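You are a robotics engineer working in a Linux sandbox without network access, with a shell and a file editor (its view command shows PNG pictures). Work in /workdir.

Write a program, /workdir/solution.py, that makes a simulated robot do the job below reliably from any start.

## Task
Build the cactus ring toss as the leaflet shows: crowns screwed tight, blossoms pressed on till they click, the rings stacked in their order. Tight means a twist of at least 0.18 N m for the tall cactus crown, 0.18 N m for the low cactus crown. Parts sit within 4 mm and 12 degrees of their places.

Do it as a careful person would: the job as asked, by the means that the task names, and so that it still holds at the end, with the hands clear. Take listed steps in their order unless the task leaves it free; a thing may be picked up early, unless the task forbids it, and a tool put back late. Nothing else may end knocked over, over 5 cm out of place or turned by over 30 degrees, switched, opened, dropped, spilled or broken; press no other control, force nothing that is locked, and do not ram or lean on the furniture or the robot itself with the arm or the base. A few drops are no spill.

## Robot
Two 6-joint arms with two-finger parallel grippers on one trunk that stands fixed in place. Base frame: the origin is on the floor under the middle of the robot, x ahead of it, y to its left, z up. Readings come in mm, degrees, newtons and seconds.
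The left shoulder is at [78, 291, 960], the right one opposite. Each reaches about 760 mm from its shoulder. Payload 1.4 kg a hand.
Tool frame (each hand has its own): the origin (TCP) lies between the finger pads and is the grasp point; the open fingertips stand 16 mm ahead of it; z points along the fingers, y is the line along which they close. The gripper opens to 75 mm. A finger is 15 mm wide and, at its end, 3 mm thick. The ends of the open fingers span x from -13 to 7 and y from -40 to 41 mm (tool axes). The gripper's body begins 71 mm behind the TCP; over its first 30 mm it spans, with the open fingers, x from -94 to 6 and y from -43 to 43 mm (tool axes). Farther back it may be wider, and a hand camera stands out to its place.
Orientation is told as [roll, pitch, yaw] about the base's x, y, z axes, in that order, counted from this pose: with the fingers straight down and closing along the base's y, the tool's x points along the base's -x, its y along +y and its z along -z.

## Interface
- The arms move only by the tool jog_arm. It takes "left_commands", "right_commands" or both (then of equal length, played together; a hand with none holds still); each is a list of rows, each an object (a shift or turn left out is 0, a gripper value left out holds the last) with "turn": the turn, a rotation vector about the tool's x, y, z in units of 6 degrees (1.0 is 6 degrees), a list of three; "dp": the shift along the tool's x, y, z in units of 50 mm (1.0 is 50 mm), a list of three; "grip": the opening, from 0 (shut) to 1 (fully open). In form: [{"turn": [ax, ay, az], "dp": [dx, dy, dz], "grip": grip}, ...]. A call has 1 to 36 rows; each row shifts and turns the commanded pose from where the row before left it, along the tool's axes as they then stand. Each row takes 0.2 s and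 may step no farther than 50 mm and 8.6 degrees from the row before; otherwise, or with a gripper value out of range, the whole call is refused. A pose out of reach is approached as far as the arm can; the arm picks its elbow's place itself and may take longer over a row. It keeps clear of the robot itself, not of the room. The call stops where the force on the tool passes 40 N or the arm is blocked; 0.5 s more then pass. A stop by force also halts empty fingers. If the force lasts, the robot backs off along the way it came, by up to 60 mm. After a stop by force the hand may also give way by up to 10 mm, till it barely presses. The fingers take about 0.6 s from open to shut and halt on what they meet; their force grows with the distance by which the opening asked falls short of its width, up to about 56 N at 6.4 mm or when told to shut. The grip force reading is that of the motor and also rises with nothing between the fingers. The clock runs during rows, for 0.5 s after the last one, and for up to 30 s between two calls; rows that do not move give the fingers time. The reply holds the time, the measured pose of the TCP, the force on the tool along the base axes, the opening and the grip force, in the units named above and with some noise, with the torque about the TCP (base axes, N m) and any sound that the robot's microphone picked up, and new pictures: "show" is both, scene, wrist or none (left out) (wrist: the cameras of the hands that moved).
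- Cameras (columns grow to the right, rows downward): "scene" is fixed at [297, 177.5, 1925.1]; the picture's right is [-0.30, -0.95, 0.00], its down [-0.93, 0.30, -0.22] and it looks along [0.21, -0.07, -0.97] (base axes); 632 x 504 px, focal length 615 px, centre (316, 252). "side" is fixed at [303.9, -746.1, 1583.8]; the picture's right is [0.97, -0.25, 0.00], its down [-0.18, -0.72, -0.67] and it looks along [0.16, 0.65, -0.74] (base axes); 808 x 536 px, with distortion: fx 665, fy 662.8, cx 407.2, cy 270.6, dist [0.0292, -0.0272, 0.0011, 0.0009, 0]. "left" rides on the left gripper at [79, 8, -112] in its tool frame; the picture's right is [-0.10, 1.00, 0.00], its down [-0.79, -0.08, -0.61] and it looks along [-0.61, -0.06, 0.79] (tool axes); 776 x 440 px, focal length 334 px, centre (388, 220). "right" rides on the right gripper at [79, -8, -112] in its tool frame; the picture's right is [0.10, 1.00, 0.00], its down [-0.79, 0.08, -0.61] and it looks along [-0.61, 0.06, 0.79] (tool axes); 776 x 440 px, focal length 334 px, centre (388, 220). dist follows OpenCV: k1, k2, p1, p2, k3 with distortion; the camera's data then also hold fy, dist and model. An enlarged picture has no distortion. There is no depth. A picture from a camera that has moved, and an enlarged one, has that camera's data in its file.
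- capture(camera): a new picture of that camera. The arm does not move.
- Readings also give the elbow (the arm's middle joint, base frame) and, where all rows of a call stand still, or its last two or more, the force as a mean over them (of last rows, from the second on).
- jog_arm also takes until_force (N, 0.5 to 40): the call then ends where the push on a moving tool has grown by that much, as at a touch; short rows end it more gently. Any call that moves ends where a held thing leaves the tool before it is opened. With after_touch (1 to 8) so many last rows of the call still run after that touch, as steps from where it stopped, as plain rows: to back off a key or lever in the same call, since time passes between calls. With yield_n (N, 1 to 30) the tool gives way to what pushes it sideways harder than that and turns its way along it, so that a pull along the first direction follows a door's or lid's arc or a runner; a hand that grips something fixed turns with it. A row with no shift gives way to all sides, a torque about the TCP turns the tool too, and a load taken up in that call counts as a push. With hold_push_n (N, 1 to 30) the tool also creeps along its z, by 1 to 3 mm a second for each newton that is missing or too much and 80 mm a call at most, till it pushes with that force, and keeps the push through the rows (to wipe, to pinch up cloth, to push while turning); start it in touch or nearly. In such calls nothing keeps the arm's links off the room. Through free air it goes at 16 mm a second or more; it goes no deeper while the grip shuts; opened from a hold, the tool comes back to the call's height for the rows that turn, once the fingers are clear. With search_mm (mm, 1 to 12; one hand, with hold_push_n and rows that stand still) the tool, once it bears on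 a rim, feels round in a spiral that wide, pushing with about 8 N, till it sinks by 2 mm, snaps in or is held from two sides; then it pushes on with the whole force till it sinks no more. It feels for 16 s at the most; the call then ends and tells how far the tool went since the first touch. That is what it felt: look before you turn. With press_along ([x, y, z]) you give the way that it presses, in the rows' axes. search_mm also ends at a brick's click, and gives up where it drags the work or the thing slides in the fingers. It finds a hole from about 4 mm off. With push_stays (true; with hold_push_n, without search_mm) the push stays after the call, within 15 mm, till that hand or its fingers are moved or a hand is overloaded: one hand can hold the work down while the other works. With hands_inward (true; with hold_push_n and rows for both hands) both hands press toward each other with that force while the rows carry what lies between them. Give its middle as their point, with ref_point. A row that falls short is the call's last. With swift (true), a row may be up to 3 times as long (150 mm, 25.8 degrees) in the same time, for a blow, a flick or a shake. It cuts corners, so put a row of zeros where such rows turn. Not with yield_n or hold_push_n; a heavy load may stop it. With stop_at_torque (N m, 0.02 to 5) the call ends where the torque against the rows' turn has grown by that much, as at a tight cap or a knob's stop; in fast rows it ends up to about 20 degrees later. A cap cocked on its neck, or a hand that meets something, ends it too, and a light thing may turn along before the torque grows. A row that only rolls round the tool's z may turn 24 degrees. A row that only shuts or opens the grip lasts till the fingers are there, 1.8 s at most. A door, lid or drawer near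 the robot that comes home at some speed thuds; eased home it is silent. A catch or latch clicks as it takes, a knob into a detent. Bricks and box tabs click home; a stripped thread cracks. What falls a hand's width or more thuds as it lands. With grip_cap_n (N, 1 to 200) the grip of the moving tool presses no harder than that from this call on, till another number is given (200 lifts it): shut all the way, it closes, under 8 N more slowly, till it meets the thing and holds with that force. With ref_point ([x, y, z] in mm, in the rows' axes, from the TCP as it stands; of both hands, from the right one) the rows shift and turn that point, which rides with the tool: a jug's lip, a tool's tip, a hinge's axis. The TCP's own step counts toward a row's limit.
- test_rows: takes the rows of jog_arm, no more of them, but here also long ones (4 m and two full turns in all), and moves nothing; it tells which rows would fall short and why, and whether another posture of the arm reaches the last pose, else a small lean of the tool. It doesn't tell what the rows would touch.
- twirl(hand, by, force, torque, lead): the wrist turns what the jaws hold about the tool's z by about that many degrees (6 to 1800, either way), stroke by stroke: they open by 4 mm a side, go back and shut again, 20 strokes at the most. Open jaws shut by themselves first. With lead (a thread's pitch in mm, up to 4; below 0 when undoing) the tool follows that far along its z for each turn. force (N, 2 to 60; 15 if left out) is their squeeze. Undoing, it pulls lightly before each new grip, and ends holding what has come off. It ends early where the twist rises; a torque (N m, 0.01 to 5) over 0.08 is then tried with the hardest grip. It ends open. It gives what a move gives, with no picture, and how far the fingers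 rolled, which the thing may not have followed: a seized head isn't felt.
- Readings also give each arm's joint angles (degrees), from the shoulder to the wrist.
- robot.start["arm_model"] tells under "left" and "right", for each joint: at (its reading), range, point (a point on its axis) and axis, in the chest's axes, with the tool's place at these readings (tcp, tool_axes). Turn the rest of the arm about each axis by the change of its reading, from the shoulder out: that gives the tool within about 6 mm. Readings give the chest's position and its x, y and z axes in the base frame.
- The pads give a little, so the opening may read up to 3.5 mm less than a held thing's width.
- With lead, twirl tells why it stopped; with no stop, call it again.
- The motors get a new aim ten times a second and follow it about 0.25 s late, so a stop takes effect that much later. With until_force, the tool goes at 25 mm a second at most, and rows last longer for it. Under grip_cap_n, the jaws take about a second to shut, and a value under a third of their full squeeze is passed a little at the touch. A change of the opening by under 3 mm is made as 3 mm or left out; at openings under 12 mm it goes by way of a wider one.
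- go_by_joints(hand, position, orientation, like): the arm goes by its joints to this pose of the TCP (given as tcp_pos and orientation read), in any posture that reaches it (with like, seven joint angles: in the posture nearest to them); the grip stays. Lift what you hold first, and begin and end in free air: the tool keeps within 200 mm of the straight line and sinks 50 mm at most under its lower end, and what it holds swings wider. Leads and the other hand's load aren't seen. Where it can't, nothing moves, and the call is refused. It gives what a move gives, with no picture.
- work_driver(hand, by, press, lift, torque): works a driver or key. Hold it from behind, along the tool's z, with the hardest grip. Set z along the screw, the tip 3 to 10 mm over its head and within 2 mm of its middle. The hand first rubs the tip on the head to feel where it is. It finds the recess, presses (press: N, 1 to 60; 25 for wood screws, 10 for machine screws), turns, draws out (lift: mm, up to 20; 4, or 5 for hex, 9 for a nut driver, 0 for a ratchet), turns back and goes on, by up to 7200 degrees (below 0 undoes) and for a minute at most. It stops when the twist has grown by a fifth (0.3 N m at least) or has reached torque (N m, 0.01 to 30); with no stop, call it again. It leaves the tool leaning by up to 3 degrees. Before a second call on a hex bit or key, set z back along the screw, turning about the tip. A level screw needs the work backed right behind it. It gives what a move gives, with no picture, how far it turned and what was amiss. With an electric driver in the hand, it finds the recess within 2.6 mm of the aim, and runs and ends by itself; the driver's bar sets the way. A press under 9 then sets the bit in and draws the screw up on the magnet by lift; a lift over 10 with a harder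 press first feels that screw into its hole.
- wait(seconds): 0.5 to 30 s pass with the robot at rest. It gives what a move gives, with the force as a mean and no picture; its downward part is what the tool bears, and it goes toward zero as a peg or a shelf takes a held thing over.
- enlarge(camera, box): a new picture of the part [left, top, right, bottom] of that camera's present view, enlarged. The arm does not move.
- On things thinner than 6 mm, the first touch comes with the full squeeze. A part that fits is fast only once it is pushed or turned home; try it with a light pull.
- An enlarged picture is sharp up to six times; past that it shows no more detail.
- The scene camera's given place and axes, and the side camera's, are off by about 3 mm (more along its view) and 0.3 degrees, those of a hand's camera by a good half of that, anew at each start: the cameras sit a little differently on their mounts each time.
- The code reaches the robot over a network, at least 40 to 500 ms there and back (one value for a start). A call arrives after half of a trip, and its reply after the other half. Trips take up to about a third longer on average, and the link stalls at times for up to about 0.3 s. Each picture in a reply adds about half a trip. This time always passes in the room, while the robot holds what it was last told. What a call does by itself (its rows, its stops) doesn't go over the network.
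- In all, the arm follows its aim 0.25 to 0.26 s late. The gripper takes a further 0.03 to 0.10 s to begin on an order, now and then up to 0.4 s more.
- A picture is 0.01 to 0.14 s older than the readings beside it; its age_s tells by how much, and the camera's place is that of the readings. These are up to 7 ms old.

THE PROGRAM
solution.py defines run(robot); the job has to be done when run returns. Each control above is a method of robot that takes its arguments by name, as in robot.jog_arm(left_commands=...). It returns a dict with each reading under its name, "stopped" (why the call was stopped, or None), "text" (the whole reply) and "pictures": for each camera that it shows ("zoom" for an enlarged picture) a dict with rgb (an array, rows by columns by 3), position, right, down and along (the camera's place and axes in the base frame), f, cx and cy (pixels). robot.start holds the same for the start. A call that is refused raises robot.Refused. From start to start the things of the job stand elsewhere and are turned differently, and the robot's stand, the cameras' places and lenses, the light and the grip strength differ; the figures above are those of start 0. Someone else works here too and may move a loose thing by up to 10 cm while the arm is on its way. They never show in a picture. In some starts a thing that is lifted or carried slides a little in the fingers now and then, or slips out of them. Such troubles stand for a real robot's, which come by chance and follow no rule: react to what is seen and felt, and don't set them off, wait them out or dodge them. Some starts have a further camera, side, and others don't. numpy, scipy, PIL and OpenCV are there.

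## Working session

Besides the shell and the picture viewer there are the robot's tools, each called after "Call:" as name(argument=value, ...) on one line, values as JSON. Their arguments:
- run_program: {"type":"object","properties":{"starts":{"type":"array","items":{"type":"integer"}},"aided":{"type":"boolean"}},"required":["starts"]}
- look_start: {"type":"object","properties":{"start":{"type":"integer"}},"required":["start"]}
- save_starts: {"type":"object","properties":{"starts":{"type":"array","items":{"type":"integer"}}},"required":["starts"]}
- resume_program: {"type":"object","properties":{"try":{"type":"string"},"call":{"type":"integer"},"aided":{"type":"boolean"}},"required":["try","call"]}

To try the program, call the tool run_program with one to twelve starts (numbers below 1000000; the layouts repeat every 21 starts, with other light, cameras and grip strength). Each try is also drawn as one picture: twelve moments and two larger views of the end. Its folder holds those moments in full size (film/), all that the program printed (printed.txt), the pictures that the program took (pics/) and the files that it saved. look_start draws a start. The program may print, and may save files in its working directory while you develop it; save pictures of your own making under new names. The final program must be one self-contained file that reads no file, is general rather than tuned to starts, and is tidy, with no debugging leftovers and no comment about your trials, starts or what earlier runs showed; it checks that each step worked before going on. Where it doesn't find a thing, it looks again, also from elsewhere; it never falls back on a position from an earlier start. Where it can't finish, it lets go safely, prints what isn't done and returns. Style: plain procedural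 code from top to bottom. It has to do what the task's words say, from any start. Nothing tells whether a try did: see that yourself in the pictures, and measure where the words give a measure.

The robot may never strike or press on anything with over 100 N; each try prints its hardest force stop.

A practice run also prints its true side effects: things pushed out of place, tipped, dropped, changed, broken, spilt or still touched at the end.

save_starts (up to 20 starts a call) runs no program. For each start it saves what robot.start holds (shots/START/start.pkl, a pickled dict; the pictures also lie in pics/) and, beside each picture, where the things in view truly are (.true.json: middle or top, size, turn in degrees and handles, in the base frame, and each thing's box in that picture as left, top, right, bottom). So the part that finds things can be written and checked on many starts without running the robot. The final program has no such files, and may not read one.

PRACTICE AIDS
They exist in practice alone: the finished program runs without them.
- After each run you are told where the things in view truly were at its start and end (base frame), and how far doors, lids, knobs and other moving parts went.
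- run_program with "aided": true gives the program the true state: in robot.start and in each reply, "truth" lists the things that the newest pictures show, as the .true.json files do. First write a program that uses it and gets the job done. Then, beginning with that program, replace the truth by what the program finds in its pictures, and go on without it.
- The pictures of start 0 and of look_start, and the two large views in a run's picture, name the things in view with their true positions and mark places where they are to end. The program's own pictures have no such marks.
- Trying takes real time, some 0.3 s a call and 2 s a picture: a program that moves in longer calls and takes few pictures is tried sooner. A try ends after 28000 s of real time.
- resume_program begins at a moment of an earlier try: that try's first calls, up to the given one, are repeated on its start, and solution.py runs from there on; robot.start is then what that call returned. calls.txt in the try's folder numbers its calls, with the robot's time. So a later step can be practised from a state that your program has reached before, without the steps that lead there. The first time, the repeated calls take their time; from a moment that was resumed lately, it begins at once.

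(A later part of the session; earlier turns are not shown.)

View /workdir/tmp/a.png

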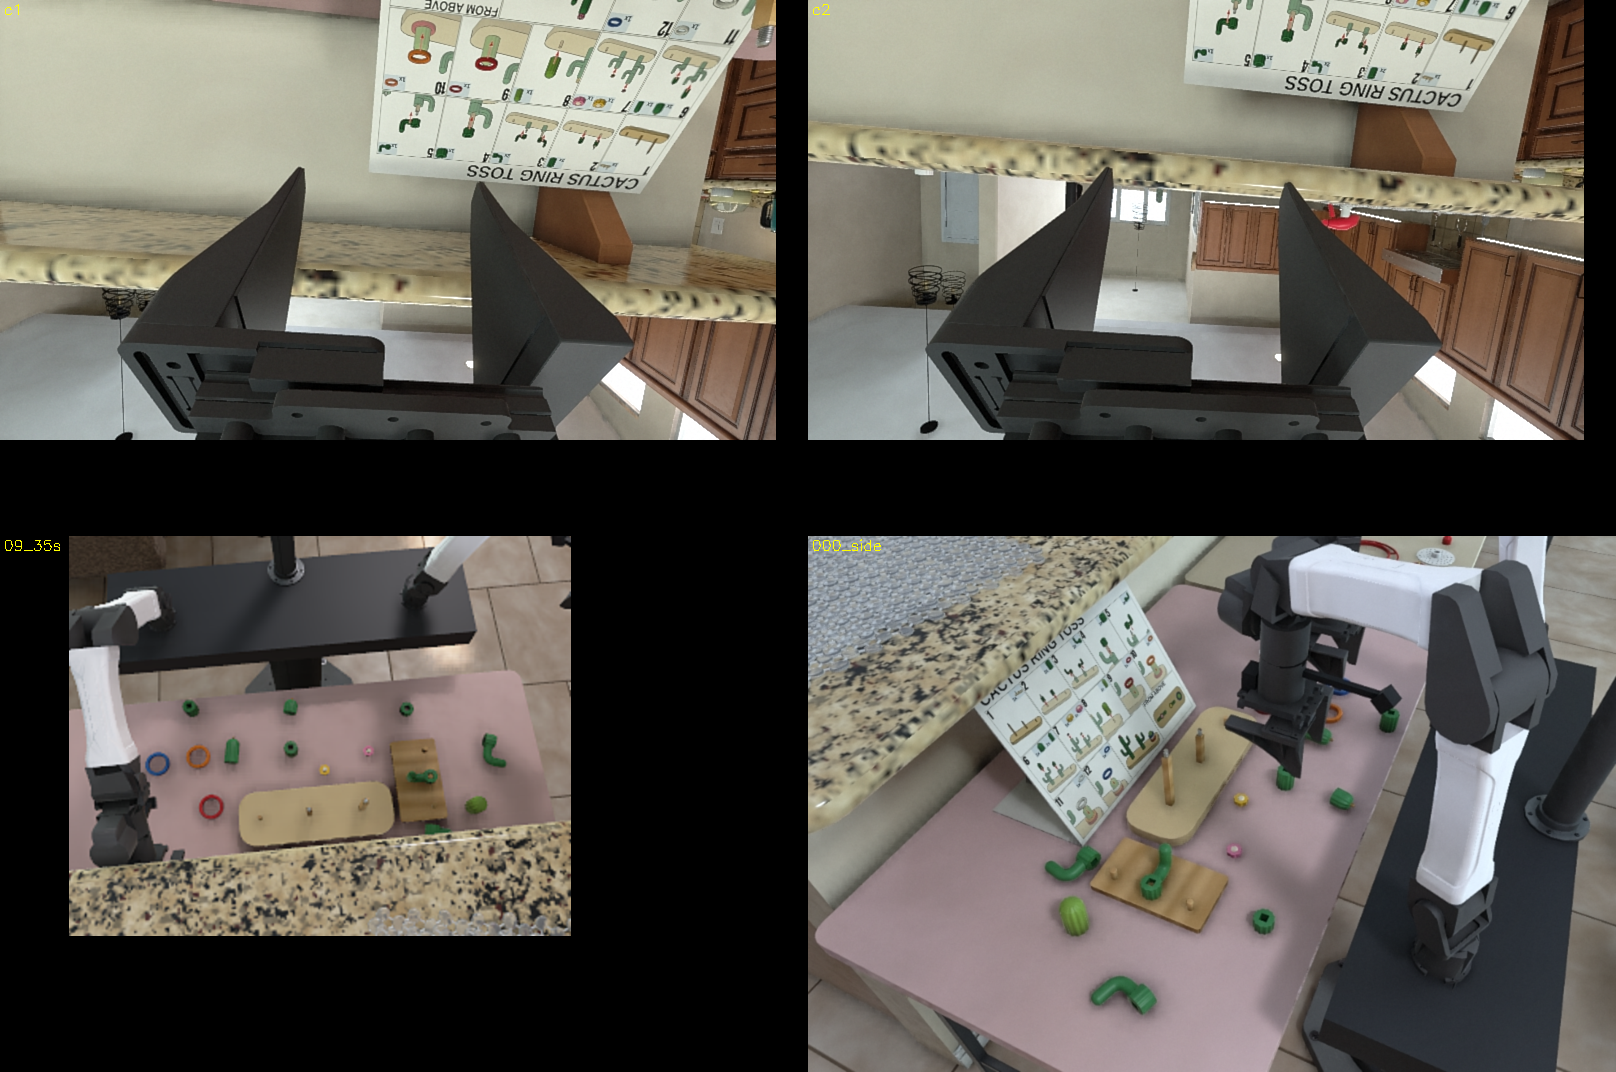

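```bash
cd /workdir; ls; ls src exp tmp runs | head -150
```

```text
exp
pics
runs
shots
solution.py
src
start0
tmp
exp:
e1.py
e10.py
e2.py
e3.py
e4.py
e5.py
e6.py
e7.py
e8.py
e9.py

runs:
002_start1
003_start1
004_start16
004_start9
005_start14
005_start15
005_start19
005_start2
005_start5
005_start8
006_start1
007_start1
008_start1
008_start10
008_start3
009_start1
009_start10
009_start3
010_start1
011_start1
011_start10
011_start3
012_start1
012_start10
012_start3
013_start1
014_start1
015_start1
016_start10

src:
devlib.py
explib.py

tmp:
004_start16.png
004_start9.png
a.png
b.png
c1.py
c2.py
cal.pkl
cams.pkl
cams2.pkl
col.py
k2.py
k3.py
k4.py
k5.py
k6.py
kin.py
lay.py
m1.py
m2.py
m3.py
mont.py
odd.png
reach.py
sheet.py
sheet0.png
sheet1.png
sheet2.png
sheet2.py
sheet3.png
sheet_side.png
t1.py
top.py
v0.py
```

```bash
cd /workdir; cat src/devlib.py; echo ------; cat src/explib.py; echo -----; cat exp/e10.py
```

```text
import numpy as np, cv2, pickle, time
from scipy.spatial.transform import Rotation as Rot
np.set_printoptions(precision=1, suppress=True, linewidth=200)
R0=np.diag([-1.,1,-1])
def pose(r,h):
    T=np.eye(4); T[:3,:3]=Rot.from_euler('xyz',r[h+'_orientation'],degrees=True).as_matrix()@R0; T[:3,3]=r[h+'_tcp_pos']; return T
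def mk(p,yaw=0,tilt=0,roll=0):
    T=np.eye(4); T[:3,:3]=Rot.from_euler('ZYZ',[yaw,-tilt,roll],degrees=True).as_matrix()@R0; T[:3,3]=p; return T
def rows(A,B,v=30,w=7,grip=None,n=None):
    rv=Rot.from_matrix(A[:3,:3].T@B[:3,:3]).as_rotvec(degrees=True); d=B[:3,3]-A[:3,3]
    n=n or max(1,int(np.ceil(max(np.linalg.norm(d)/v,np.linalg.norm(rv)/w))))
    out=[]; R=A[:3,:3]
    for i in range(n):
        row={'dp':list(map(float,R.T@d/n/50)),'turn':list(map(float,rv/n/6))}
        if grip is not None: row['grip']=grip
        out.append(row); R=R@Rot.from_rotvec(rv/n,degrees=True).as_matrix()
    return out
def err(T,B):
    return T[:3,3]-B[:3,3], Rot.from_matrix(T[:3,:3]@B[:3,:3].T).as_rotvec(degrees=True)
SH={'left':np.array([60.,300,960]),'right':np.array([60.,-300,960])}
def fk(h,q):
    az,a,e,p,b,r=np.radians(q)
    u=np.array([np.cos(az),np.sin(az),0]); k=np.array([0,0,1.])
    d=lambda t:np.sin(t)*u+np.cos(t)*k
    W=SH[h]+20*u+264*d(a)+252.24*d(a+e-np.radians(13.76))+74*d(a+e+p)
    R=(Rot.from_euler('ZYX',[az,a+e+p,b])*Rot.from_euler('Z',r)).as_matrix()
    T=np.eye(4); T[:3,:3]=R; T[:3,3]=W+R@[44,0,166.3]; return T
def ik(h,T):
    R=T[:3,:3]; W=T[:3,3]-R@[44,0,166.3]-SH[h]
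    az=np.arctan2(W[1],W[0]); M=Rot.from_euler('Z',-az).as_matrix()@R
    b=-np.arcsin(M[1,2]); s=np.arctan2(M[0,2],M[2,2])%(2*np.pi); r=np.arctan2(M[1,0],M[1,1])
    x=np.hypot(W[0],W[1])-20-74*np.sin(s); z=W[2]-74*np.cos(s); D=np.hypot(x,z)
    g=np.arccos(np.clip((D*D-264**2-252.24**2)/(2*264*252.24),-1,1))
    a=np.arctan2(x,z)-np.arctan2(252.24*np.sin(g),264+252.24*np.cos(g)); e=g+np.radians(13.76)
    return np.degrees([az,a,e,s-a-e,b,r])
def chain(Ts):
    out=[]
    for A,B in zip(Ts,Ts[1:]): out+=rows(A,B,n=1)
    return out
def jpath(h,q0,q1,w=6,v=40):
    n=max(1,int(np.ceil(np.abs(q1-q0).max()/w)))
    while True:
        Ts=[fk(h,q0+(q1-q0)*i/n) for i in range(n+1)]
        ok=all(np.linalg.norm(err(A,B)[0])<v and np.linalg.norm(err(A,B)[1])<8.3 for A,B in zip(Ts,Ts[1:]))
        if ok: return [q0+(q1-q0)*i/n for i in range(n+1)]
        n+=1
------
CAL=pickle.load(open('/workdir/tmp/cal.pkl','rb'))
def se(x):
    T=np.eye(4); T[:3,:3]=Rot.from_rotvec(x[3:],degrees=True).as_matrix(); T[:3,3]=x[:3]; return T
S={}
def base(h):
    B=se(np.r_[SH[h],0,0,0]); return B@se(np.r_[CAL[S['s'],h][6:11],0])@np.linalg.inv(B)
def tfk(h,q): return base(h)@fk(h,q+CAL[S['s'],h][:6])
def tik(h,T): return ik(h,np.linalg.inv(base(h))@T)-CAL[S['s'],h][:6]
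def init(robot,s):
    S.update(robot=robot,s=s,r=robot.start,log=[])
    for h in SH: S[h]=ik(h,pose(robot.start,h)); S[h+'goal']=S[h].copy()
def qr(h): return ik(h,pose(S['r'],h))
def now(h): return tfk(h,qr(h))
def send(h,qs,grip=None,**k):
    qs=[S[h]]+list(qs); R=[]
    for a,b in zip(qs,qs[1:]): R+=chain([fk(h,q) for q in jpath(h,a,b,w=8)])
    if grip is not None:
        for r in R: r['grip']=grip
    for i in range(0,len(R),36):
        S['r']=S['robot'].jog_arm(**{h+'_commands':R[i:i+36]},**(k if i+36>=len(R) else {}))
        if S['r']['stopped']:
            print('STOP',S['r']['stopped']); S[h]=qr(h); S[h+'goal']=qr(h); return S['r']
    S[h]=qs[-1]; r=S['r']; S['log'].append((h,S[h],qr(h),r[h+'_ft_force'],r[h+'_ft_torque'])); return r
def lerp(A,B,v=20,w=5):
    d,rv=err(B,A); n=max(1,int(np.ceil(max(np.linalg.norm(d)/v,np.linalg.norm(rv)/w)))); out=[]
    for i in range(1,n+1):
        T=np.eye(4); T[:3,:3]=Rot.from_rotvec(rv*i/n,degrees=True).as_matrix()@A[:3,:3]; T[:3,3]=A[:3,3]+d*i/n; out.append(T)
    return out
LAG=np.array([.18,.8,.45,.45,.4,.25]); BIAS=np.array([0,.05,.1,0,0,0])
def line(h,T,v=20,w=5,ff=1,**k):
    qs=[S[h+'goal']]+[tik(h,t) for t in lerp(tfk(h,S[h+'goal']),T,v,w)]; out=[]
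    for a,b in zip(qs,qs[1:]): out.append(b+ff*(LAG*np.tanh((b-a)/.02)-BIAS))
    S[h+'goal']=qs[-1]; return send(h,out,**k)
def joint(h,T,**k):
    q=tik(h,T); d=q-S[h+'goal']; S[h+'goal']=q
    return send(h,[q+LAG*np.tanh(d/.3)-BIAS],**k)
def grip(h,g,**k):
    S['r']=S['robot'].jog_arm(**{h+'_commands':[{'grip':g}]},**k); return S['r']
def say(h,tag=''):
    r=S['r']; e=err(now(h),tfk(h,S[h+'goal']))
    print(tag,'t%.0f'%r['t'],'e',e[0],e[1],'dq',np.round((qr(h)-S[h+'goal'])*100).astype(int),'F',r[h+'_ft_force'],r[h+'_ft_torque'],'op',r[h+'_opening'],r[h+'_gripper_force'],r.get('sound') or '')
def truth(name,cam='scene'):
    return [(t['centre'],t['yaw'],t['tilt']) for t in S['robot'].capture(camera=cam)['truth'] if name in t['name']]
def up(T,d):
    T=T.copy(); T[:3,3]+=d if np.ndim(d) else [0,0,d]; return T

def home(h,T):
    q=tik(h,T); G=fk(h,q)
    S['r']=S['robot'].go_by_joints(hand=h,position=list(G[:3,3]),orientation=list(Rot.from_matrix(G[:3,:3]@R0).as_euler('xyz',degrees=True))); S[h]=q; S[h+'goal']=q
def pic(h,name):
    r=S['robot'].capture(camera=h); cv2.imwrite(name+'.png',r['pictures'][h]['rgb'][:,:,::-1]); S.setdefault('pics',{})[name]=(h,r['pictures'][h],{k:v for k,v in S['r'].items() if k not in('pictures','truth')},r['truth']); return r['truth']
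def show(tr,name): print('   truth',[(t['name'],t['centre'],t['yaw'],t['tilt']) for t in tr if name in t['name']])
def which(robot):
    c=[t for t in robot.start['truth'] if t['name']=='game board'][0]['centre']; return {555:1,613:3,533:10}[int(c[0])]
def fix(h,n=2):
    for i in range(n):
        e=S[h+'goal']-qr(h)
        if np.linalg.norm(err(now(h),tfk(h,S[h+'goal']))[0])<.8: break
        send(h,[S[h+'goal']+e+np.sign(e)*LAG*(abs(e)>.08)*.9-BIAS if 0 else np.where(abs(e)>.07,S[h+'goal']+np.sign(e)*LAG-BIAS,S[h])])
def dump(): pickle.dump({k:v for k,v in S.items() if k in('log','pics')},open('log.pkl','wb'))
def about(p,a):
    T=np.eye(4); T[:3,:3]=Rot.from_euler('z',a,degrees=True).as_matrix(); T[:3,3]=np.array(p)-T[:3,:3]@p; return T
import builtins
def print(*a): builtins.print(*a,file=open('log.txt','a'))
def frame(p,z,x):
    z=np.array(z,float); x=np.array(x,float); T=np.eye(4); T[:3,:3]=np.c_[x,np.cross(z,x),z]; T[:3,3]=p; return T
def dirv(a): return np.array([np.cos(np.radians(a)),np.sin(np.radians(a)),0])
def arc(h,p,a,dz=0,w=4,ff=1,**k):
    A=tfk(h,S[h+'goal']); n=int(np.ceil(abs(a)/w))
    qs=[S[h+'goal']]+[tik(h,up(about(p,a*i/n)@A,dz*i/n)) for i in range(1,n+1)]
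    S[h+'goal']=qs[-1]; return send(h,[b+ff*(LAG*np.tanh((b-a)/.05)-BIAS) for a,b in zip(qs,qs[1:])],**k)
def push(h,F,tq=(0,0,0)):
    q=S[h+'goal']; T=fk(h,q); J=np.array([np.r_[err(fk(h,q+e*.01),T)[0]/1000/np.radians(.01),err(fk(h,q+e*.01),T)[1]/.01] for e in np.eye(6)])
    return J@np.r_[F,tq]/KJ
KJ=np.array([1.4,1.4,1.4,.26,.175,.175])
-----
def run(robot):
    init(robot,10)
    try: one(robot)
    finally: dump()
def one(robot):
    home('left',mk([420,200,950],0,0)); R=mk([390,-60,1050],90,53); print(tik('right',R)); home('right',R)
    pic('right','p0'); print(now('left'),now('right'))
    line('left',mk([420,200,950],-90,0)); pic('right','p1'); pic('left','f75')
    for g in (.5,0): grip('left',g); pic('left','f%d'%(g*75)); grip('right',g); pic('right','r%d'%(g*75))
    grip('right',1); line('left',mk([420,200,950],90,0)); pic('right','p2')
    home('left',mk([200,560,1020],50,0))
    for i,y in enumerate((-300,-150)):
        home('right',mk([420,y,1000],0,60)); pic('right','c%d'%i)
    home('right',mk([420,-150,1130],0,60)); pic('right','c2')
    home('right',mk([420,-300,900],0,50))
    r=robot.jog_arm(right_commands=[{'dp':[-.64*.8,0,.77*.8]}]*9+[{'dp':[0,.5,0]}]); print(r['stopped'],r['text'])
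    r=robot.jog_arm(right_commands=[{'dp':[.64*.8,0,-.77*.8]}]*2); print(r['stopped'],r['text'])
```

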